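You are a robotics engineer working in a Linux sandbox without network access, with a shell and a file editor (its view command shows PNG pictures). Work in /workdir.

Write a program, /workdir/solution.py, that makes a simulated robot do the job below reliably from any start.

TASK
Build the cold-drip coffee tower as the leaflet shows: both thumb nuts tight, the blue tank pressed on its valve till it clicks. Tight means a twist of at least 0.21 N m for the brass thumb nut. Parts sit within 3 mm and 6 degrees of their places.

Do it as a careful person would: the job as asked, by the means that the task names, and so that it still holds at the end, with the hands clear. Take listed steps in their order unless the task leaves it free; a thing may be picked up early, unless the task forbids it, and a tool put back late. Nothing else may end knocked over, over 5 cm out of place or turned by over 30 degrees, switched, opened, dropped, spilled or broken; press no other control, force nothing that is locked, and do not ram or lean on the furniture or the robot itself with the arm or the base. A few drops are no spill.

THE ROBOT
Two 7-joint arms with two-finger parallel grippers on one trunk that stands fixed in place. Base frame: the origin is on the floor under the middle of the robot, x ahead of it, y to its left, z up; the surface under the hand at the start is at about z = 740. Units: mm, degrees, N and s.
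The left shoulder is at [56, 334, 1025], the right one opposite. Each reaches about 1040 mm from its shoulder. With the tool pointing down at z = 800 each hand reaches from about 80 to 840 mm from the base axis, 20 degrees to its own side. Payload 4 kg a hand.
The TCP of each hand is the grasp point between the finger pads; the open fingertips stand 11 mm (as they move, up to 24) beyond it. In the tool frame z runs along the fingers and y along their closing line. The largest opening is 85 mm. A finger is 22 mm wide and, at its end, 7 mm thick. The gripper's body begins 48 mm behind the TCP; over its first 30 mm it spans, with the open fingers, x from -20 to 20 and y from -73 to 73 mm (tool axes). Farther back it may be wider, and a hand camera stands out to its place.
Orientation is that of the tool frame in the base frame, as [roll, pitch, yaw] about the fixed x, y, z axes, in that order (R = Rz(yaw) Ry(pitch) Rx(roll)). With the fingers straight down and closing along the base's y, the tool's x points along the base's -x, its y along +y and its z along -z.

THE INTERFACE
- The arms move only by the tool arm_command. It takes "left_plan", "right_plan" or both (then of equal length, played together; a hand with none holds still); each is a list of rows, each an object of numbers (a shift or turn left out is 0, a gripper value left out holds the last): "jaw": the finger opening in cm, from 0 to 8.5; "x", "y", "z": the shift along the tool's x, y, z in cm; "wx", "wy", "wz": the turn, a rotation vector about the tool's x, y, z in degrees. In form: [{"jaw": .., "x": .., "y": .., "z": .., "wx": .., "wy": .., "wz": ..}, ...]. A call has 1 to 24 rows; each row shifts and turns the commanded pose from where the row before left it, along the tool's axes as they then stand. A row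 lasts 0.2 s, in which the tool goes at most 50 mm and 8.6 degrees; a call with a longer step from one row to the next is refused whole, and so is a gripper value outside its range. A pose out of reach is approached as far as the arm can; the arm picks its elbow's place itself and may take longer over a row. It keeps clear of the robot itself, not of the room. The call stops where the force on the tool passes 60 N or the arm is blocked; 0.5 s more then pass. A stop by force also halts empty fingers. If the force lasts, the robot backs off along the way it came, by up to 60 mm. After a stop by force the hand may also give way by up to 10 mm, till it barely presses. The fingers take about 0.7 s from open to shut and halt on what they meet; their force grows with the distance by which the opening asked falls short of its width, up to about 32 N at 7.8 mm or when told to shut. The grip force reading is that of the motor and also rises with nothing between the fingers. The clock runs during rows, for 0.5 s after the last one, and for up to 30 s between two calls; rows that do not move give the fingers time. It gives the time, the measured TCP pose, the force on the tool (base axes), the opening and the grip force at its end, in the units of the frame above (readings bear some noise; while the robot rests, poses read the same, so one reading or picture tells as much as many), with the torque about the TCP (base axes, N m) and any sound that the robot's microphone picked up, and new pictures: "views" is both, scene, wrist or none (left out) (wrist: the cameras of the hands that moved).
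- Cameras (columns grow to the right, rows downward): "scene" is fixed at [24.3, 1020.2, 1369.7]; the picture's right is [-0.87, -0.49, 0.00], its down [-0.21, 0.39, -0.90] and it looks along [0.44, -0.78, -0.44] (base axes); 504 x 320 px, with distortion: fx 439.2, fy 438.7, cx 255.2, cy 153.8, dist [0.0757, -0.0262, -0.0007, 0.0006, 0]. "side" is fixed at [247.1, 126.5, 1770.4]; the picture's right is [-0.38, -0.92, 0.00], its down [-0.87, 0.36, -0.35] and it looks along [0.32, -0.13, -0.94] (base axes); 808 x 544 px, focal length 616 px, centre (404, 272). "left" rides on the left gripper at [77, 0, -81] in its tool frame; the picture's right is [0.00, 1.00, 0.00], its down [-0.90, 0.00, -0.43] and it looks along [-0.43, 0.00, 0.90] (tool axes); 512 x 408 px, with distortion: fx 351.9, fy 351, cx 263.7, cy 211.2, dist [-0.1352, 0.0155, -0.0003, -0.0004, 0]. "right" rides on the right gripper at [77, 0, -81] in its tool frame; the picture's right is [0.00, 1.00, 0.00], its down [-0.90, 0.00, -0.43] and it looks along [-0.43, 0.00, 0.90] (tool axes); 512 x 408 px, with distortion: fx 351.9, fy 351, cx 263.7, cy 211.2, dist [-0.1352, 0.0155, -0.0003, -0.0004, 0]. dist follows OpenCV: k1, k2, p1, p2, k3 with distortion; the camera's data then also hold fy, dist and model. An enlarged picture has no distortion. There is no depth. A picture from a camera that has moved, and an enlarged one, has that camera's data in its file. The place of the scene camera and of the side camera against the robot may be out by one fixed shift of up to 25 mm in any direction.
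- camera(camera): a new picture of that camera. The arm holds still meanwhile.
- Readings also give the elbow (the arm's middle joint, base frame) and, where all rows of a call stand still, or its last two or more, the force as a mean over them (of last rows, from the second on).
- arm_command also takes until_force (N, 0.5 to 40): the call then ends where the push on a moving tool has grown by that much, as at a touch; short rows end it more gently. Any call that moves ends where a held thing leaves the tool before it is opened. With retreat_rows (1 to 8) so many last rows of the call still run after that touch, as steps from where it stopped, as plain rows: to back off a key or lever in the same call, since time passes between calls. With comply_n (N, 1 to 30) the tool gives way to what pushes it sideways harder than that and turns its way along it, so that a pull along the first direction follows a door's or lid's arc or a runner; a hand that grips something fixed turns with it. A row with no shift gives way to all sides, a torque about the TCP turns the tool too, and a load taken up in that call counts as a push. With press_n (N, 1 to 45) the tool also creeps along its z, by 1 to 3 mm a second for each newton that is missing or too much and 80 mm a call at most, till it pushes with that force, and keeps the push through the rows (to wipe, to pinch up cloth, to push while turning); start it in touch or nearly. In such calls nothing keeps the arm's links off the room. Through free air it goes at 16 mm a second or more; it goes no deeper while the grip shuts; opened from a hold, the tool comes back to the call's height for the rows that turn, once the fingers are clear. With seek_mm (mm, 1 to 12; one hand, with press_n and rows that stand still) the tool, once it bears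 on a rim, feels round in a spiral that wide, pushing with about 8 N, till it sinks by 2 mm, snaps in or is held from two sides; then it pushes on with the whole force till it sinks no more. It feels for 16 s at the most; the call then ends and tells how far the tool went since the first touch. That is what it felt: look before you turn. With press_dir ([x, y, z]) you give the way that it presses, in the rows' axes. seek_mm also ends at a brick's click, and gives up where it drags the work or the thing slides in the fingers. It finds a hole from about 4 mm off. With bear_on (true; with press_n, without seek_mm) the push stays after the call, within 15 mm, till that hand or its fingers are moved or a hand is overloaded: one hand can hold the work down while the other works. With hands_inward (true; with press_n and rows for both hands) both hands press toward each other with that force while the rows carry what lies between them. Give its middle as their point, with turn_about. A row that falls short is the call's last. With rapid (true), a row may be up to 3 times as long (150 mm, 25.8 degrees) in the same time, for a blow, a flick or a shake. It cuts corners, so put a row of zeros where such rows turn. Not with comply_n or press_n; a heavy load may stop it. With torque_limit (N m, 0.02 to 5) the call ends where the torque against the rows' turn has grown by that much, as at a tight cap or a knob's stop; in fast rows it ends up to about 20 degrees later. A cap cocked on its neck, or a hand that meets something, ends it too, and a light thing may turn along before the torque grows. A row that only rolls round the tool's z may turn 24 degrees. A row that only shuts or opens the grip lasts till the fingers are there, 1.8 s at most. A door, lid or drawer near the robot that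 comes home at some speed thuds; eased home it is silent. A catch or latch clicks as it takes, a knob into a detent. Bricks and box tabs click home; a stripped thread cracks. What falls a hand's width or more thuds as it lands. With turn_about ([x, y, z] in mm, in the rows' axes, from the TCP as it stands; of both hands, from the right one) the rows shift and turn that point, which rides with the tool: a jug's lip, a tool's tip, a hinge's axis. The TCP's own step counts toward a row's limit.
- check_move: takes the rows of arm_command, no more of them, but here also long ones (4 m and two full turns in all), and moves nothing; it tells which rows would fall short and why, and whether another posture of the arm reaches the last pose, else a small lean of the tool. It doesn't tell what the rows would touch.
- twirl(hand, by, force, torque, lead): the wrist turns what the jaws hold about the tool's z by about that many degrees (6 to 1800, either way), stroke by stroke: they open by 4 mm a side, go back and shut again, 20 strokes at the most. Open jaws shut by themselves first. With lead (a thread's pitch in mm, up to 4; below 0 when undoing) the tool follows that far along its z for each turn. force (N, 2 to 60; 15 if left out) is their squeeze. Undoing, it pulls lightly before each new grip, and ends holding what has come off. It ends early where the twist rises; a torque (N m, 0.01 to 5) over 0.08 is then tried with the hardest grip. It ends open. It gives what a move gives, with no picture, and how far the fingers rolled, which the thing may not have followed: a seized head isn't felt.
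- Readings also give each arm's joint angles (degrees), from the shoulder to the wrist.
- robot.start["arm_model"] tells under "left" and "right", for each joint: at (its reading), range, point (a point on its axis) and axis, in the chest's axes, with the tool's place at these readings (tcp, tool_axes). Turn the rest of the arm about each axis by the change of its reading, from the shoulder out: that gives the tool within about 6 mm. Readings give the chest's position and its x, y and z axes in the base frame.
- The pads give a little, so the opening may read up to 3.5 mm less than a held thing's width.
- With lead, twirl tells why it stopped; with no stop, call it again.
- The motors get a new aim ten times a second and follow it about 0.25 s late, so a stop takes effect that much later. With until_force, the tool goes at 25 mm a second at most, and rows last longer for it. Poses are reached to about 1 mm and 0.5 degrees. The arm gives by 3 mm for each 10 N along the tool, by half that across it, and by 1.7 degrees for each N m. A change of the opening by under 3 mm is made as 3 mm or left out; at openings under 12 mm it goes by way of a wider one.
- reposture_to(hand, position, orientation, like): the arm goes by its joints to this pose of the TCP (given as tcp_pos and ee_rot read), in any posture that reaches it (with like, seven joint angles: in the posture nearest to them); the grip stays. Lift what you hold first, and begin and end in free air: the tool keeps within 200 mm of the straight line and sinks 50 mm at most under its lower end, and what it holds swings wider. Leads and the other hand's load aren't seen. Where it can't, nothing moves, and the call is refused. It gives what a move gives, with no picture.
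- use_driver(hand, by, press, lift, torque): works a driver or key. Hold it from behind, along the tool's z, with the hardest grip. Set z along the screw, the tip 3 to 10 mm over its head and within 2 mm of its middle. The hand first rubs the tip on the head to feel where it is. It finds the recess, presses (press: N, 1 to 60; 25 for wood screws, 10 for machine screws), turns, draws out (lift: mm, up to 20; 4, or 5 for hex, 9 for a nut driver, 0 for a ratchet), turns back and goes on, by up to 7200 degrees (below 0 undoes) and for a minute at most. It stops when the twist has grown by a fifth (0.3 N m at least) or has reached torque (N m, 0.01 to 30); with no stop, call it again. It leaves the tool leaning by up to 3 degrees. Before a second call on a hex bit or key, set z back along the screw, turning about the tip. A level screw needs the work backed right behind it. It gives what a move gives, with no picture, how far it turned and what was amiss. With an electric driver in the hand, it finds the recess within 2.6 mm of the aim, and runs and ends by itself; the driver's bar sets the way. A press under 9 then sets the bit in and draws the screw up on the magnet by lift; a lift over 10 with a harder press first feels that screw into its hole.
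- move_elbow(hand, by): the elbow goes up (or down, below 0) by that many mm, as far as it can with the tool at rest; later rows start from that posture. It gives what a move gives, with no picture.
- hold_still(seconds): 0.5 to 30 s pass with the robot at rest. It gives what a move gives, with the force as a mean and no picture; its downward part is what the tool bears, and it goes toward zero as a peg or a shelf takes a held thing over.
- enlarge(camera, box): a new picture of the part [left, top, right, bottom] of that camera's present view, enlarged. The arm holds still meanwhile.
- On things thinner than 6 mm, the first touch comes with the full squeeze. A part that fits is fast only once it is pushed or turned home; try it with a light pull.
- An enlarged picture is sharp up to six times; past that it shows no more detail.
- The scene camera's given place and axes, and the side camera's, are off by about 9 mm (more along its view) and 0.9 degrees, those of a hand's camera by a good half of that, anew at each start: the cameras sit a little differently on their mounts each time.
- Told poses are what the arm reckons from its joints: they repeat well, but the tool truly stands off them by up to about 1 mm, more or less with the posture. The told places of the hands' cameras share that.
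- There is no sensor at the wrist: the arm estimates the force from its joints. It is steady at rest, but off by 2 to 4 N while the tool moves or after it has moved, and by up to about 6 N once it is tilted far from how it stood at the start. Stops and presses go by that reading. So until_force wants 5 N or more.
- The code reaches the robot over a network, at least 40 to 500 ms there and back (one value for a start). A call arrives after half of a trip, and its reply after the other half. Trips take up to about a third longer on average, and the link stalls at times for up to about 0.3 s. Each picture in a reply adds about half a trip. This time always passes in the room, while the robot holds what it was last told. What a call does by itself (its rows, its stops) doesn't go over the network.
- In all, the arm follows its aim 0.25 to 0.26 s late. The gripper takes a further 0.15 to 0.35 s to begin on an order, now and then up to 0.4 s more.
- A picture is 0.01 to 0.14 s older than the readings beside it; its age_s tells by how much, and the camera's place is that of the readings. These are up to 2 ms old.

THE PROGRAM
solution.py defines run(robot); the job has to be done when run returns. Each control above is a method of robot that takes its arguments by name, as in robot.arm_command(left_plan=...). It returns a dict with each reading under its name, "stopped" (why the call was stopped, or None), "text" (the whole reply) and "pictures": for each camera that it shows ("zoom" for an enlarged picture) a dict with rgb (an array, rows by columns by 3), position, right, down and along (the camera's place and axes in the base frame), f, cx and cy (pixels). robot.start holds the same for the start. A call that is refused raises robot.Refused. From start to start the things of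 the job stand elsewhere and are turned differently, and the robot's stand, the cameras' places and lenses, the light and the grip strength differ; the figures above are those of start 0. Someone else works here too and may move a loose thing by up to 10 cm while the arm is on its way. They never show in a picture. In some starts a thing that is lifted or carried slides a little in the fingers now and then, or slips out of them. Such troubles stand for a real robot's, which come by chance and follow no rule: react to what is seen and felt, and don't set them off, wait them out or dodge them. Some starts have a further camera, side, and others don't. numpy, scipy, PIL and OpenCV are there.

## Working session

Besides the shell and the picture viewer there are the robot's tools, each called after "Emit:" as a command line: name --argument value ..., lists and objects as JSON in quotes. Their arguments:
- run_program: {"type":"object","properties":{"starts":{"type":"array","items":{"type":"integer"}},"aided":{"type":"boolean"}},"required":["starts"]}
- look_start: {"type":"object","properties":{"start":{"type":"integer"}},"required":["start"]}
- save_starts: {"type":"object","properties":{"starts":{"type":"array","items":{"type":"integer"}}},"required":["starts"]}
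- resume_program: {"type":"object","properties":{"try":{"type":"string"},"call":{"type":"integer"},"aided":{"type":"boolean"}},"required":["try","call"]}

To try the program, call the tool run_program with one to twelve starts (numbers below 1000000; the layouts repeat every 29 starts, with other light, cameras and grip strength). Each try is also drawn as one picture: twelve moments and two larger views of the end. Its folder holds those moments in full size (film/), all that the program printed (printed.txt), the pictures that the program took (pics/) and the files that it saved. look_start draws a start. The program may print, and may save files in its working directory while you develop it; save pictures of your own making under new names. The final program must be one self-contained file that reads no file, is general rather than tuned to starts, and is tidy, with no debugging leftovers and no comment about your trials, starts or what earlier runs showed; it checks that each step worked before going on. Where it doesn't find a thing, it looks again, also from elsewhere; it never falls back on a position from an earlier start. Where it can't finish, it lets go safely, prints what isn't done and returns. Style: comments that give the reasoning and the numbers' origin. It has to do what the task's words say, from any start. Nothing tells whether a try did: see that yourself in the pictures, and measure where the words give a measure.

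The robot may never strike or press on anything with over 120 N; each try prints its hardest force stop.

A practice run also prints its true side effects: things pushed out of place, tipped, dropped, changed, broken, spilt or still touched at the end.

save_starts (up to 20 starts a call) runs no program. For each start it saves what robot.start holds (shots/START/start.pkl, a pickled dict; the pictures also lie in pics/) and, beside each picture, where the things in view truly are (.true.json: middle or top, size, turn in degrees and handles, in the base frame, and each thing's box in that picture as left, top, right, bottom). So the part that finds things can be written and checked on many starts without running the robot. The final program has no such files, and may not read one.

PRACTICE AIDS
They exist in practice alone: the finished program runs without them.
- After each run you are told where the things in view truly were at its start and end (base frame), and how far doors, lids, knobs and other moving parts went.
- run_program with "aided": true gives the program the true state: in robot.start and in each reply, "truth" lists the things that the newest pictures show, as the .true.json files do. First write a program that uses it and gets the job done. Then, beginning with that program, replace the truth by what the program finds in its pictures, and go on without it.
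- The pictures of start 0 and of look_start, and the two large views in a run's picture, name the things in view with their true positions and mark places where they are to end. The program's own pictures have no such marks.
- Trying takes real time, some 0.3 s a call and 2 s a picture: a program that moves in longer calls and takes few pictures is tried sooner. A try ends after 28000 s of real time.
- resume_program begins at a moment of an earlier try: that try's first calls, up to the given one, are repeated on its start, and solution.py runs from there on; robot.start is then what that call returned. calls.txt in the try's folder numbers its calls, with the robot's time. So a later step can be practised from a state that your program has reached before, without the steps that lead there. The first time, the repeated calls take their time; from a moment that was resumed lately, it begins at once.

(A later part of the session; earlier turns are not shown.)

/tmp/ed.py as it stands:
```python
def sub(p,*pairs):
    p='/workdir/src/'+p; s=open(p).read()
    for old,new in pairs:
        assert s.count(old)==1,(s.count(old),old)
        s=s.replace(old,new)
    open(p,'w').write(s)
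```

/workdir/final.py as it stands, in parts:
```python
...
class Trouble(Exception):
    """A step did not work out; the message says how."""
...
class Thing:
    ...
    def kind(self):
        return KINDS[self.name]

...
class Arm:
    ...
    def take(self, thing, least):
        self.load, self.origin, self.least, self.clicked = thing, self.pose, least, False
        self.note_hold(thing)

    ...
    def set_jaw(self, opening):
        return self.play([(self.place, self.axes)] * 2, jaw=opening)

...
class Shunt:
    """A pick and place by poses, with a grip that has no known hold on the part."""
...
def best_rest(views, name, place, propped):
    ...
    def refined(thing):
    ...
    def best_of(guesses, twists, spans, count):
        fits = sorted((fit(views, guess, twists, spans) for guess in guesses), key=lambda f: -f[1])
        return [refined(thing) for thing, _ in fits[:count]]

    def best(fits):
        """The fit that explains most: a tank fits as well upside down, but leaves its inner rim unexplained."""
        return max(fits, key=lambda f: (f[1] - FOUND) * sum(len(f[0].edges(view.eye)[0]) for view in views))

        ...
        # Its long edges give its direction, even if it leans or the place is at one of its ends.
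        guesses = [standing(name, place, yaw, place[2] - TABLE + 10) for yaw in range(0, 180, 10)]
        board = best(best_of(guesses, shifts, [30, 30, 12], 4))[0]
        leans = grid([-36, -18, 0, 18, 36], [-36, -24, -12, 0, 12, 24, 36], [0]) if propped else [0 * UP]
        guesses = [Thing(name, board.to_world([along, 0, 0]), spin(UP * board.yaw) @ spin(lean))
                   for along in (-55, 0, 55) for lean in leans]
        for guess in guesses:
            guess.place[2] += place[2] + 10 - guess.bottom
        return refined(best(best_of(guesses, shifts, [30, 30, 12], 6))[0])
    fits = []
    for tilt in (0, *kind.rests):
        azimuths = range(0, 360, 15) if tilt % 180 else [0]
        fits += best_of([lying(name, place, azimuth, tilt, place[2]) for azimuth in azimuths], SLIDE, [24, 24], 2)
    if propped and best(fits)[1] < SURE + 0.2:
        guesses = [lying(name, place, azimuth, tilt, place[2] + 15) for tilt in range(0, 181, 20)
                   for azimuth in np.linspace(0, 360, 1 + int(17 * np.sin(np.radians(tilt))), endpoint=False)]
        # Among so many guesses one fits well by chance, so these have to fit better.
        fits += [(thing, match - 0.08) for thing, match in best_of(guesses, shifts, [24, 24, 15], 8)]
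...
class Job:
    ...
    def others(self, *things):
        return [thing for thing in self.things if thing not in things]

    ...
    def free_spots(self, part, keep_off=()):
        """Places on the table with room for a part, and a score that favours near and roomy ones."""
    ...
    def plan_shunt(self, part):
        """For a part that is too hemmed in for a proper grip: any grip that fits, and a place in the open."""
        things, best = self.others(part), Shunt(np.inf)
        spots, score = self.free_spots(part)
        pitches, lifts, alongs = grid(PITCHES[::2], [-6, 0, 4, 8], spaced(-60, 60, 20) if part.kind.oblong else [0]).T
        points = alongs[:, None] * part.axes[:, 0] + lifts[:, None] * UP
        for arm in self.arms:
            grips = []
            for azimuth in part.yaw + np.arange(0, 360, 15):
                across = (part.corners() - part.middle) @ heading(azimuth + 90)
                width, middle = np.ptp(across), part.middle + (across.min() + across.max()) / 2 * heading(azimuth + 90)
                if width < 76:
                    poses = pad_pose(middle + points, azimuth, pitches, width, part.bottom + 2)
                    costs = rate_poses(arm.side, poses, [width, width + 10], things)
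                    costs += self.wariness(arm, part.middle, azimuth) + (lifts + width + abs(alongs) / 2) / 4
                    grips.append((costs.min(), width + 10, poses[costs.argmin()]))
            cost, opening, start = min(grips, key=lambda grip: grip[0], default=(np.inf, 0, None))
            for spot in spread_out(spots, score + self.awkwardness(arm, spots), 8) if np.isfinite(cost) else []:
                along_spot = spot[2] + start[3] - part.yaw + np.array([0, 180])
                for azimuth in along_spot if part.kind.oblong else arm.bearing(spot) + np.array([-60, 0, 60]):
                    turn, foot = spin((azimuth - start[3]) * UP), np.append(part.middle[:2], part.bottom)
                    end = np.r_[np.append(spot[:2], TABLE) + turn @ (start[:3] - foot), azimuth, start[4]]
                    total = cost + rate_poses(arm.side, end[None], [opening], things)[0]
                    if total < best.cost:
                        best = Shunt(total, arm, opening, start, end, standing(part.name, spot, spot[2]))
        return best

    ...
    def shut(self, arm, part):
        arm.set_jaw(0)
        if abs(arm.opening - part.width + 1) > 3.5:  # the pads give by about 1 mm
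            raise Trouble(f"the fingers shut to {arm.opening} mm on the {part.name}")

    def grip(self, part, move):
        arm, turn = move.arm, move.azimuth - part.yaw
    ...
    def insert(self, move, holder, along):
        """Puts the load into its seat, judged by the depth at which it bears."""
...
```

```bash
cd /workdir; cat src/b_vision.py src/c_arm.py
```

```text
# ------------------------------------------------------------------ vision

SLIDE = np.eye(6)[:2]           # twists (shift, turn) of a round thing on a level
SLIDE_TURN = np.eye(6)[[0, 1, 5]]
FOUND = 0.5                     # the least edge match of a thing that is there: a quarter of its edges


class View:
    """An enlarged (so undistorted) picture of a hand camera."""

    def __init__(self, picture, arm):
        self.arm, self.rgb = arm, picture["rgb"]
        self.focal, self.centre = picture["f"], np.array([picture["cx"], picture["cy"]])
        self.told_place = np.array(picture["position"], float)
        self.told_axes = np.array([picture[k] for k in ("right", "down", "along")], float)
        self.clear = np.ones(self.rgb.shape[:2], np.float32)
        for side in (1, -1):
            finger = finger_points(arm.opening, side)
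            self.hide([arm.to_world(finger[(finger[:, 2] > -50) & (abs(finger[:, 1]) >= arm.opening / 2)])])

    @property
    def eye(self):
        return self.told_place + self.arm.mount[:3] @ self.told_axes

    def project(self, points):
        axes = spin(self.arm.mount[3:]) @ self.told_axes
        local = (points - self.eye) @ axes.T
        return self.focal * local[..., :2] / np.maximum(local[..., 2:], 1) + self.centre

    def hide(self, bodies):
        """Marks the parts of the picture that bodies with these corners cover."""
        self.clear, self.fields = self.clear.copy(), {}
        for corners in bodies:
            hull = cv2.convexHull(np.clip(self.project(corners), -9000, 9000).astype(np.int32))
            cv2.fillConvexPoly(self.clear, hull, 0)
        return self

    def sample(self, image, pixels):
        flat = pixels.reshape(-1, pixels.shape[-2], 2).astype(np.float32)
        return cv2.remap(image, flat, None, cv2.INTER_LINEAR).reshape(pixels.shape[:-1] + image.shape[2:])

    def edge_field(self, blur):
        """Edge directions as double-angle vectors, so that grain averages to nothing.

        Each edge is divided by the edge energy round it. Clear glass then counts as
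        much as black plastic, whatever the light.
        """
        if 0 not in self.fields:
            image = cv2.GaussianBlur(self.rgb.astype(np.float32), (0, 0), 0.8)
            gx, gy = cv2.Scharr(image, -1, 1, 0) / 32, cv2.Scharr(image, -1, 0, 1) / 32
            xx, yy, xy = (gx * gx).sum(2), (gy * gy).sum(2), (gx * gy).sum(2)
            around = cv2.GaussianBlur(xx + yy, (0, 0), 3) + 3 * np.median(xx + yy) + 0.5
            self.fields[0] = np.dstack([xx - yy, 2 * xy]) * (self.clear / around)[..., None]
        if blur not in self.fields:
            if len(self.fields) > 2:  # each takes 1.7 MB, and a survey has up to 18 views
                self.fields = {0: self.fields[0]}
            self.fields[blur] = cv2.GaussianBlur(self.fields[0], (0, 0), blur)
        return self.fields[blur]

    def edge_match(self, points, tangents, blur=0):
        """How well an edge runs through each point: about 2 on a clean one, 0 on none."""
        pixels = self.project(points)
        dx, dy = np.moveaxis(self.project(points + 0.2 * tangents) - pixels, -1, 0)
        found = self.sample(self.edge_field(blur), pixels)
        return (found[..., 0] * (dy * dy - dx * dx) - found[..., 1] * 2 * dx * dy) / (dx * dx + dy * dy + 1e-9)

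    def circle_match(self, radius):
        """For each pixel, how well an edge runs round it at that many pixels."""
        y, x = np.mgrid[-int(radius) - 1:int(radius) + 2, -int(radius) - 1:int(radius) + 2]
        squared = x * x + y * y + 1e-6
        ring = np.maximum(0, 1 - abs(np.sqrt(squared) - radius))
        return sum(cv2.filter2D(self.edge_field(0.6)[..., i], -1, ring * wave / squared / ring.sum())
                   for i, wave in enumerate((x * x - y * y, 2 * x * y)))

    def shows(self, points):
        """The share of the points that are in the picture and not hidden."""
        return self.sample(self.clear, self.project(points)).mean()

    def colour(self, points):
        """The median log colour of the points in view, as green, red/green, blue/green."""
        pixels = self.project(points)
        seen = self.sample(self.rgb, pixels)[self.sample(self.clear, pixels) > 0.99]
        if len(seen) < 4:
            return np.full(3, np.nan)
        red, green, blue = np.median(np.log(seen + 12.0), 0)  # the 12 tames the grain in black
        return np.array([green, red - green, blue - green])

    def tint(self, thing):
        """A thing's colour against the table round it, which cancels exposure and cast."""
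        x, radius, z = thing.kind.face
        out = thing.footing() - thing.place
        return (self.colour(thing.to_world([x, 0, z] + radius * heading(spaced(0, 345, 15))))
                - self.colour(thing.place + out + 22 * unit(out)))


def fit(views, thing, twists, spans):
    """Moves a model along the given twists till its edges lie on those in the views.

    Returns the moved thing and its mean edge match, which is low if it is mostly hidden.
    """
    edges = [thing.edges(view.eye) for view in views]
    pivot = edges[0][0].mean(0)
    pixels = [np.linalg.norm(pivot - view.eye) / view.focal for view in views]  # their size there
    # Turns count by how far they move the thing's rim.
    per_unit = np.hypot(np.linalg.norm(twists[:, :3], axis=1),
                        np.radians(thing.kind.radius) * np.linalg.norm(twists[:, 3:], axis=1))
    spans = np.array(spans) * per_unit

    def matches(tries, step):
        if len(tries) > 400:  # in batches, to spare memory
            return np.concatenate([matches(half, step) for half in np.array_split(tries, 2)])
        motion = (tries / per_unit) @ twists
        turns, places = spin(motion[:, 3:]).transpose(0, 2, 1), (pivot + motion[:, :3])[:, None]
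        return np.mean([view.edge_match((points - pivot) @ turns + places, tangents @ turns,
                                        max(0.6, round(0.5 * step / pixel, 1))).mean(1)
                        for view, pixel, (points, tangents) in zip(views, pixels, edges)], 0)

    # A coarse search, whose best few peaks and the first guess are each refined.
    step = max(1.0, 1.5 * min(pixels), (np.prod(2 * spans) / 1500) ** (1 / len(spans)))
    ticks = [np.arange(-n, n + 1) * step for n in np.ceil(spans / step)]
    tries = grid(*ticks)
    score = matches(tries, step)
    peaks = np.flatnonzero(score == maximum_filter(score.reshape([len(t) for t in ticks]), 3).ravel())
    best = np.vstack([0 * spans, tries[peaks[np.argsort(-score[peaks])[:3]]]])
    while step > 0.3 * min(pixels):
        step /= 2
        tries = best[:, None] + grid(*[[-step, 0, step]] * len(spans))
        score = matches(np.vstack(tries), step).reshape(len(best), -1)
        best = tries[np.arange(len(best)), score.argmax(1)]
    motion = best[(score.max(1) - 0.1 * np.linalg.norm(best / spans.max(), axis=1)).argmax()] / per_unit @ twists
    turn = spin(motion[3:])
    found = replace(thing, place=pivot + motion[:3] + turn @ (thing.place - pivot), axes=turn @ thing.axes)
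    total = seen = count = 0
    for view in views:
        points, tangents = found.edges(view.eye)
        total += view.edge_match(points, tangents, 0.6).sum()
        seen += view.sample(view.clear, view.project(points)).sum()
        count += len(points)
    return found, total / max(seen, 0.35 * count)


# The hand's turn against the arm, its height, and its shift back and aside from a mark.
# Near and far sights part a turn of the camera from a shift; sights in the picture's
# corners give its roll and its shift along the view.
CALIBRATION_POSES = ((-105, 100, 60, 0), (-105, 110, 0, 60), (-105, 270, 0, 0),
                     (0, 270, 40, 110), (0, 270, 40, -110), (0, 100, 0, 0),
                     (105, 100, 60, 0), (105, 110, 0, -60), (105, 270, 0, 0))


def solve_mount(arm, mark, views):
    """Sets the mount and the mark's place so that all sights agree; False if they don't."""
    middle = mark.kind.rims[0][2] * UP
    for span in (13, 2, 1):  # at first the told mount's error, seen from 270 mm, is searched
        sights = []
        for view in views:
            found, match = fit([view], mark, np.eye(6)[:3], [span, span, span / 2])
            if match > FOUND:
                centre = found.to_world(middle)
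                sights.append((view, view.project(centre), np.linalg.norm(centre - view.eye)))
        if len(sights) < len(views) - 2:
            break

        def misses(x):
            arm.mount, point = x[:6], np.append(x[6:], TABLE) + middle
            rows = [np.append((view.project(point) - pixel) * distance / view.focal,
                              0.2 * (np.linalg.norm(point - view.eye) - distance))  # size gives distance less well
                    for view, pixel, distance in sights]
            return np.concatenate(rows + [x[:3] * 0.03, x[3:6] * 0.2])  # a weak pull to the told mount

        result = least_squares(misses, np.append(arm.mount, mark.place[:2]), loss="soft_l1", f_scale=0.3)
        arm.mount, mark.place = result.x[:6], np.append(result.x[6:], TABLE)
    else:
        if np.percentile(abs(result.fun), 90) < 0.6:
            return True
    arm.mount = np.zeros(6)
    return False


# --------------------------------------------------------------------- arm

MAX_STRETCH = 727.0  # shoulder to wrist; the elbow is then still bent by 17 degrees


class Arm:
    """One arm with its gripper and camera.

    Rows are relative, so a move to a pose starts from the measured one. That is
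    right in free air only; in contact the arm is shifted by given amounts.
    """

    def __init__(self, robot, name, readings):
        self.robot, self.name, self.readings = robot, name, readings
        self.side = 1 if name == "left" else -1
        self.shoulder = shoulder_of(self.side)[:2]
        self.mount = np.zeros(6)  # the camera's true shift and turn, in its own axes
        self.load = None          # the thing in the fingers
        self.origin = None        # the pose in which it was gripped
        self.least = 0.0          # the opening under which it is gone
        self.hold = None          # its place and axes in the tool frame
        self.bias = np.zeros(3)   # how far a sight of it in the air is off, in that frame
        self.match = 0.0          # its edge match when it was gripped
        self.clicked = False      # whether a click was heard since then
        lens = robot.start["pictures"][name]
        self.lens = lens
        self.lens_place = (np.array(lens["position"]) - self.place) @ self.axes
        self.lens_axes = np.array([lens[k] for k in ("right", "down", "along")]) @ self.axes

    def reading(self, key):
        return self.readings[f"{self.name}_{key}"]

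    @property
    def place(self):
        return np.array(self.reading("tcp_pos"), float)

    @property
    def axes(self):
        return Rotation.from_euler("xyz", self.reading("ee_rot"), degrees=True).as_matrix()

    @property
    def pose(self):
        axes = self.axes
        return np.append(self.place, np.degrees([np.arctan2(axes[0, 1], -axes[1, 1]),
                                                 np.arctan2(axes[2, 0], -axes[2, 2])]))

    @property
    def opening(self):
        return self.reading("width")

    @property
    def holding(self):
        return self.load is not None and self.opening > self.least

    def to_world(self, points):
        return self.place + points @ self.axes.T

    def held(self):
        """Where the load is now."""
        place, axes = self.hold
        return replace(self.load, place=self.to_world(place), axes=self.axes @ axes)

    def load_points(self):
        """The load's corners in the tool frame, as a list that is empty without one."""
        return [(self.held().corners() - self.place) @ self.axes] if self.load else []

    def take(self, thing, least):
        self.load, self.origin, self.least, self.clicked = thing, self.pose, least, False
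        self.note_hold(thing)

    def note_hold(self, thing):
        self.hold = (thing.place - self.place) @ self.axes, self.axes.T @ thing.axes

    def call(self, control, **arguments):
        try:
            reply = getattr(self.robot, control)(**arguments)
        except self.robot.Refused as refusal:
            raise Trouble(f"the {self.name} arm refused a move: {refusal}") from None
        self.readings.update(reply)
        self.clicked |= bool(re.search("heard:.*(snap|click)", reply["text"]))
        return reply

    def play(self, frames, jaw=None, **options):
        """Runs through (place, axes) frames, the first being where the tool is.

        Returns why the arm stopped, or None.
        """
        rows = []
        for (place, axes), (next_place, next_axes) in zip(frames, frames[1:]):
            shift = (next_place - place) @ axes / 10
            turn = Rotation.from_matrix(axes.T @ next_axes).as_rotvec(degrees=True)
            rows.append(dict(zip(("x", "y", "z", "wx", "wy", "wz"), map(float, [*shift, *turn]))))
        if jaw is not None:
            rows[0]["jaw"] = float(jaw) / 10
        for first in range(0, len(rows), 24):
            reply = self.call("arm_command", **{f"{self.name}_plan": rows[first:first + 24]}, **options)
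            if reply["stopped"]:
                return reply["stopped"]
        return None

    def follow(self, path, speed=40.0, **options):
        """Follows a list of poses, the first being the present one, easing in and out.

        The speed is in mm a row. It and the 7 degrees stay under a row's limits of 50 and 8.6.
        """
        path = np.array(path, float)
        steps = np.diff(path, axis=0)
        rows = np.maximum(np.linalg.norm(steps[:, :3], axis=1) / speed, np.linalg.norm(steps[:, 3:], axis=1) / 7)
        clock = np.append(0, np.cumsum(rows + 1e-6))
        pace = np.ones(1) / 3
        while pace.sum() < clock[-1]:
            ramp = np.arange(1, len(pace) + 2) / 3
            pace = np.minimum(1, np.minimum(ramp, ramp[::-1]))
        ticks = np.cumsum(pace) * clock[-1] / pace.sum()
        poses = np.stack([np.interp(ticks, clock, column) for column in path.T], -1)
        return self.play([(self.place, self.axes), *zip(poses[:, :3], tool_axes(poses))], **options)

    def move_to(self, pose, **options):
        start = self.pose
        start[3] = pose[3] + wrap(start[3] - pose[3])
        return self.follow([start, pose], **options)

    def shift(self, vector, speed=30.0, **options):
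        count = int(np.ceil(np.linalg.norm(vector) / speed + 1e-6))
        return self.play([(self.place + vector * i / count, self.axes) for i in range(count + 1)], **options)

    def settle(self, pose):
        """Brings the tool within 0.3 mm of a pose.

        The joints stick for steps under about 1 mm, so each correction is made at the
        end of a 4 mm swing that always comes from the same side.
        """
        goal = tool_axes(pose)
        swing = 4 * heading(self.bearing(pose) + 135) + 4 * UP
        for attempt in range(7):
            miss = pose[:3] - self.place
            twist = Rotation.from_matrix(goal @ self.axes.T).as_rotvec(degrees=True)
            if np.hypot(*miss[:2]) < 0.3 and abs(miss[2]) < 1 and np.linalg.norm(twist) < 0.3:
                return
            if np.linalg.norm(miss) > 20 or np.linalg.norm(twist) > 6:
                raise Trouble(f"the {self.name} arm does not get to its place")
            gain = 0.7 if attempt else 1.0
            away = self.place + swing, spin(UP) @ self.axes
            self.play([(self.place, self.axes), away, away,
                       (self.place + gain * miss, spin(gain * twist) @ self.axes)])

    def seek(self):
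        """Feels round for the hole that the load has just missed, pressing straight down."""
        start = self.place
        self.play([(start, self.axes)] * 2, press_n=10, seek_mm=4, press_dir=(-UP @ self.axes).tolist())
        if start[2] - self.place[2] < 1:  # it has found none, and may have drawn the holder aside
            self.shift((start - self.place) * [1, 1, 0])

    def set_jaw(self, opening):
        return self.play([(self.place, self.axes)] * 2, jaw=opening)

    def bearing(self, pose):
        return np.degrees(np.arctan2(pose[..., 1] - self.shoulder[1], pose[..., 0] - self.shoulder[0]))

    def distance(self, pose):
        return np.linalg.norm(pose[..., :2] - self.shoulder, axis=-1)

    def reposture(self, pose):
        """Goes to a pose by the joints, into the posture that the planner counts on, if there is a way."""
        angles = Rotation.from_matrix(tool_axes(pose)).as_euler("xyz", degrees=True)
        with suppress(Trouble):
            self.call("reposture_to", hand=self.name, position=pose[:3].tolist(), orientation=angles.tolist(),
                      like=posture(self.side, pose)[0].tolist())

    def look(self, points=None, margin=0.0):
        """A picture of all that the camera sees, or enlarged round the given points."""
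        size = np.array(self.lens["rgb"].shape[1::-1], float)
        low, high = np.zeros(2), size
        if points is not None:
            local = ((points - self.place) @ self.axes - self.lens_place) @ self.lens_axes.T
            local[:, 2] = np.maximum(local[:, 2], 20)
            pixels = cv2.projectPoints(local, np.zeros(3), np.zeros(3), np.array(
                [[self.lens["f"], 0, self.lens["cx"]], [0, self.lens["fy"], self.lens["cy"]], [0, 0, 1]]),
                np.array(self.lens["dist"], float))[0][:, 0]
            pad = margin * self.lens["f"] / local[:, 2].mean()
            low, high = np.clip(pixels.min(0) - pad, 0, size), np.clip(pixels.max(0) + pad, 0, size)
            half = size / 2 * np.clip(((high - low) / size).max(), 1 / 6, 1)  # sharp up to six times
            middle = np.clip((low + high) / 2, half, size - half)
            low, high = middle - half, middle + half
        reply = self.robot.enlarge(camera=self.name, box=[*map(float, low), *map(float, high)])
        return View(reply["pictures"]["zoom"], self)
```

```bash
cd /workdir; cat src/d_plan.py; for r in 036 037 038 039 040 041 042 043 044; do grep -h "inspect .* board" runs/$r*/log.txt 2>/dev/null | sed 's/^ *//' | cut -c1-130; done | head -40
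```

```text
# ---------------------------------------------------------------- planning

PITCHES = np.array([0, 5, 12, 20, 28, 36, 44])
SWING = np.linspace(-44, 60, 14)  # pitches for a fallen part; beyond them the hand meets the table
CARRY = 80.0  # the least height of hand and load in transit: the tallest loose part has 66


def open_width(thing, askew=0.0):
    """8 mm of room on each side covers a look's error; a board that lies askew needs more."""
    return min(85, thing.width + 16 + abs(askew) / 2)


def arm_points(side, poses, openings, load=()):
    """World points of hand, load (given in the tool frame) and forearm, for each pose."""
    points = np.vstack([hand_points({round(opening) for opening in openings}), *load])
    points = [poses[:, None, :3] + points @ tool_axes(poses).transpose(0, 2, 1)]
    for swivel in (10, 45):  # the arm picks its elbow's place itself
        _, _, elbow, wrist = posture(side, poses, swivel)
        forearm = wrist[:, None] + np.linspace(-0.15, 0.7, 10)[:, None] * (elbow - wrist)[:, None]
        aside = unit(np.cross(UP, elbow - wrist))[:, None]
        points += [forearm + y * aside - z * UP for y, z in ((-62, 25), (-30, 55), (0, 55), (30, 55), (62, 25))]
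    return np.hstack(points)


def safe_height(points, poses, things):
    """The TCP heights at which those points pass 14 mm over or 22 mm beside everything.

    That allows for the corners that an arm cuts when it follows its aim late.
    """
    rise = TABLE + CARRY - points[..., 2].min(1)
    for thing in things:
        if thing.place[2] + thing.kind.top > TABLE + CARRY - 14:
            for gap, top in thing.gaps(points):
                rise = np.maximum(rise, np.where(gap < 22, top + 14 - points[..., 2], -np.inf).max(1))
    return poses[:, 2] + rise


def clearance(points, things, touched):
    """The least distance from each set of points to the things.

    All moves to and from a grip are vertical, so a thing counts as filling the space
    under it. Of the things that are meant to be touched, only the posts count.
    """
    least = np.full(len(points), 25.0)
    low, high = points.min((0, 1)), points.max((0, 1))
    for thing in things:
        reach = np.linalg.norm(thing.corners()[:, :2] - thing.place[:2], axis=1).max() + 25
        if (thing.place[:2] > low[:2] - reach).all() and (thing.place[:2] < high[:2] + reach).all():
            near = points[:, points[..., 2].min(0) < thing.place[2] + thing.kind.top + 25]
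            for gap, top in thing.gaps(near, posts_only=thing in touched):
                least = np.minimum(least, np.maximum(gap, near[..., 2] - top).min(1, initial=25))
    return least


def strain(side, poses):
    """A cost for postures near the joints' ranges in the arm model, infinite within a margin of them."""
    joints, stretch, _, _ = posture(side, poses)
    fine = ((stretch < MAX_STRETCH) & (joints[..., 3] < 138) & (abs(joints[..., 4]) < 95)
            & (joints[..., 5] > 15) & (joints[..., 5] < 110) & (abs(joints[..., 6]) < 150))
    return np.where(fine, (joints[..., 6] / 110) ** 2 + np.maximum(0, stretch - 695) / 15, np.inf)


def rate_poses(side, poses, openings, things, touched=(), load=None):
    """Costs for coming down into poses and going up again, infinite where there is no room.

    The load is given by its points for each pose.
    """
    cost = strain(side, poses) + abs(poses[:, 4]) / 12
    keep = np.isfinite(cost)
    if keep.any():
        poses = poses[keep]
        points = arm_points(side, poses, openings)
        room = clearance(points, things, touched)
        if load is not None:
            points = np.hstack([points, load[keep]])
        poses[:, 2] = np.maximum(poses[:, 2], safe_height(points, poses, things))
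        cost[keep] += np.where(room > 3, 30 / np.maximum(room - 2, 1), np.inf) + strain(side, poses)
    return cost


def rate_grips(side, thing, things, touched=(), askew=0.0):
    """Azimuths for holding a standing thing at its place, and their costs by pitch and azimuth.

    A board is held with the hand along it. If the hand comes askew, the fingers swing
    the board square as they shut, and it needs room for that.
    """
    turns = np.arange(0, 360, 7.5)
    if thing.name.endswith("board"):
        turns = np.unique(grid([0, 180], [-askew, askew]).sum(1))
    azimuths = wrap(thing.yaw + turns)
    poses = grip_pose(thing, azimuths[None], PITCHES[:, None]).reshape(-1, 5)
    swung = thing.place + (thing.footing() - thing.place) @ spin(-skew(thing, poses[:, 3:4]) * UP)
    if thing.name == "post":  # which the shut fingers do touch, and which is not carried
        cost = rate_poses(side, poses, [open_width(thing)], things)
    else:
        cost = rate_poses(side, poses, [thing.width, open_width(thing, askew)], things, touched, swung)
    if askew:
        cost[clearance(swung, things, touched) < 3] = np.inf
    return azimuths, cost.reshape(len(PITCHES), -1)


def lookouts(arm, place, depth, things):
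    """Three poses that show a place, that far beyond the fingers, from different sides.

    Slanting sights from all round are best. Far off, only a leaning hand gets near enough;
    it should then not lean far sideways, which makes the elbow sag.
    """
    bearing = arm.bearing(place)
    twists, pitches = grid(spaced(-110, 110, 22), spaced(0, 48, 12)).T
    poses = np.c_[np.zeros((len(twists), 3)), bearing + twists, pitches]
    axes = tool_axes(poses)
    poses[:, :3] = place - axes @ [-45, 0, depth]
    rise = np.maximum(0, safe_height(arm_points(arm.side, poses, [85]), poses, things) - poses[:, 2])
    poses[:, 2] += rise
    sights = poses[:, :3] + axes @ arm.lens_place - place
    aside = angle_between(-sights, axes @ arm.lens_axes[2])  # the picture ends at 30 degrees
    cost = strain(arm.side, poses) + pitches * (20 + abs(twists)) / 150 + rise / 10 + 5 * np.maximum(aside - 18, 0)
    for wanted in heading(bearing + np.array([-110, 0, 110])) + 1.5 * UP:
        best = (cost + angle_between(sights, wanted)).argmin()
        cost += np.maximum(0, 25 - angle_between(sights, sights[best]))
        yield poses[best]


def spread_out(spots, score, count):
    """The spots with the lowest scores, no two of them alike."""
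    chosen, score = [], score.copy()
    while len(chosen) < count and np.isfinite(score).any():
        chosen.append(spots[score.argmin()])
        score[np.linalg.norm(spots - chosen[-1], axis=1) < 35] = np.inf
    return chosen


def post_of(base, along):
    return standing("post", base.to_world([along, 0, 0]), base.yaw)


def barrow_stages(base, end, pull, swing):
    """The base's places while one end is led round and the other trails like a barrow's wheel."""
    yaws = base.yaw + np.linspace(0, swing, 11)
    ways, half_length = end * heading(yaws), base.kind.solids[0][1]
    trail = np.cumsum(np.vstack([0 * UP, ways[1:] + ways[:-1]]), 0) * pull / 20
    places = base.place + trail + half_length * (ways - ways[0])
    return [standing("base", place, yaw) for place, yaw in zip(places, yaws)]


@dataclass
class Move:
    """One pick and place."""
    cost: float
    arm: Arm = None
    pitch: float = 0.0
    azimuth: float = 0.0      # at the pick
    end_azimuth: float = 0.0
    goal: Thing = None


@dataclass
class Shunt:
    """A pick and place by poses, with a grip that has no known hold on the part."""
    cost: float
    arm: Arm = None
    opening: float = 0.0
    start: np.ndarray = None
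    end: np.ndarray = None
    goal: Thing = None


def best_move(starts, ends, goal, lean=90):
    """The cheapest hand and pitch, from rate_grips results by arm for both ends."""
    best = Move(np.inf)
    for arm, (azimuths, costs) in starts.items():
        end_azimuths, end_costs = ends[arm]
        totals = np.where(PITCHES <= lean, costs.min(1) + end_costs.min(1), np.inf)
        i = totals.argmin()
        if totals[i] < best.cost:
            best = Move(totals[i], arm, PITCHES[i], azimuths[costs[i].argmin()],
                        end_azimuths[end_costs[i].argmin()], goal)
    return best
#265 inspect dark board at [696. 246. 740.] 14s m=2.18 tilt 0 low -0.9 err [-0.6  1.7 -0.7] tilt 0 dyaw -0.3
#352 inspect pale board at [ 536. -421.  740.] 13s m=2.57 tilt 0 low -0.6 err [-0.8 -0.4 -0.4] tilt 0 dyaw -0.4
#246 inspect dark board at [514. 184. 740.] 19s m=2.19 tilt 0 low -0.4 err [-1.3  0.3 -0.1] tilt 0 dyaw 0.3
#350 inspect pale board at [ 597. -364.  740.] 14s m=2.46 tilt 0 low -0.3 err [ 0.   0.6 -0.1] tilt 0 dyaw 0.3
#268 inspect dark board at [673. 448. 740.] 16s m=1.99 tilt 0 low -0.5 err [-0.3 -0.9 -0.2] tilt 0 dyaw 0.3
#390 inspect pale board at [ 803. -293.  740.] 13s m=2.84 tilt 0 low -1.0 err [-0.6  0.6 -0.7] tilt 0 dyaw -0.0
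#175 inspect dark board at [727. -10. 740.] 15s m=1.94 tilt 0 low -1.2 err [-1.1 -0.6 -1.1] tilt 0 dyaw -0.4
#309 inspect pale board at [543. -91. 740.] 12s m=2.73 tilt 0 low -0.9 err [-1.1  0.1 -0.6] tilt 0 dyaw 0.2
#356 inspect pale board at [ 549. -158.  740.] 12s m=2.67 tilt 0 low -0.3 err [ 0.6 -0.1  0.1] tilt 0 dyaw -0.2
#202 inspect dark board at [624. 187. 740.] 12s m=2.29 tilt 0 low -1.0 err [-1.2  0.2 -0.6] tilt 0 dyaw -0.1
#218 inspect dark board at [556. 415. 740.] 13s m=2.33 tilt 1 low -1.2 err [ 1.4  0.9 -0.6] tilt 0 dyaw -0.0
#412 inspect pale board at [ 544. -220.  740.] 14s m=0.65 tilt 9 low 7.6 err [-51.8 -50.    0.2] tilt 148 dyaw -0.3
#420 inspect pale board at [644. -88. 740.] 14s m=0.50 tilt 5 low 14.0 err [49.7 48.2  2.5] tilt 148 dyaw 0.1
#427 inspect pale board at [ 604. -132.  740.] 13s m=1.17 tilt 9 low 8.5 err [ 1.7 -0.3 -0.5] tilt 148 dyaw -0.1
#594 inspect pale board at [ 663. -135.  740.] 11s m=2.51 tilt 0 low -0.4 err [-0.2 -0.  -0.4] tilt 0 dyaw 0.1
#172 inspect dark board at [610. 171. 740.] 13s m=2.49 tilt 0 low -0.3 err [ 0.8 -0.7 -0.2] tilt 180 dyaw -0.2
#381 inspect pale board at [ 508. -120.  740.] 14s m=0.27 tilt 5 low 7.0 err [-36.3 -48.5 -72. ] tilt 64 dyaw 25.5
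#389 inspect pale board at [368. 136. 740.] 15s m=0.27 tilt 5 low 20.0 err [-197.7  227.3  -59.3] tilt 64 dyaw 32.8
#396 inspect pale board at [ 561. -115.  740.] 13s m=0.26 tilt 2 low 4.3 err [ 32.1 -50.9 -75.4] tilt 64 dyaw 53.7
#403 inspect pale board at [ 596. -108.  936.] 14s m=-0.79 tilt 2 low 191.0 err [ 46.8 -25.6 110.6] tilt 64 dyaw 33.6
#410 inspect pale board at [ 603. -115.  740.] 13s m=0.29 tilt 3 low 20.0 err [ 30.9 -48.6 -58.4] tilt 64 dyaw 34.4
#417 inspect pale board at [582. -79. 740.] 14s m=0.38 tilt 1 low 9.7 err [ 28.   -2.6 -70.7] tilt 64 dyaw -18.7
#424 inspect pale board at [540. -79. 740.] 13s m=0.24 tilt 4 low 19.0 err [ 14.5 -14.  -57.1] tilt 64 dyaw -33.8
#431 inspect pale board at [ 519. -115.  740.] 12s m=0.24 tilt 1 low 4.8 err [-14.  -27.4 -75. ] tilt 64 dyaw 44.1
#438 inspect pale board at [ 540. -151.  740.] 12s m=0.26 tilt 2 low 16.2 err [ 10.8 -79.4 -62. ] tilt 64 dyaw 43.1
#445 inspect pale board at [ 582. -151.  740.] 12s m=0.24 tilt 1 low 16.5 err [ 66.4 -90.1 -63.8] tilt 64 dyaw 54.8
#501 inspect pale board at [368. 136. 740.] 12s m=0.25 tilt 1 low 16.6 err [-197.1  225.9  -63.3] tilt 64 dyaw 33.1
#509 inspect pale board at [ 508. -120.  740.] 12s m=0.24 tilt 1 low 6.2 err [-16.2 -49.4 -75.4] tilt 64 dyaw 53.8
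#516 inspect pale board at [ 594. -107.  936.] 11s m=0.19 tilt 1 low 197.6 err [ 66.6 -32.7 117. ] tilt 64 dyaw 23.9
#338 inspect dark board at [492. 207. 740.] 15s m=2.21 tilt 1 low -1.3 err [-0.1  2.  -0.4] tilt 0 dyaw 0.2
```

```bash
cd /workdir; python3 - <<'E'
import sys
sys.path.insert(0,'/tmp')
from ed import sub
sub('e_find.py',
("""        return refined(best(best_of(guesses, shifts, [30, 30, 12], 6))[0])
""",
"""        board, match = refined(best(best_of(guesses, shifts, [30, 30, 12], 6))[0])
        return board, match - 0.6  # straight edges abound, such as the table's, so a board has to fit better
"""))
sub('f_job.py',
("""        things, best = self.others(part), Shunt(np.inf)
        spots, score = self.free_spots(part)
""",
"""        things, best = self.others(part), Shunt(np.inf)
        spots, score = self.free_spots(part, [part])  # something unseen may lie under it
"""),
("""            arm.set_jaw(0)
            arm.take(part, 4)
""",
"""            arm.set_jaw(0)
            if part.kind.oblong and arm.opening < part.width / 2:  # on its edge it would hang too low to carry
                raise Trouble(f"the fingers did not take the {part.name} by its sides")
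            arm.take(part, 4)
"""))
E
./mk.sh; awk 'length>120' final.py | wc -l; python3 -m pyflakes final.py 2>&1 | head; python3 -c "import ast;ast.parse(open('/workdir/solution.py').read())"; wc -l final.py
```

```text
0
python3.13: No module named pyflakes
2030 final.py
```

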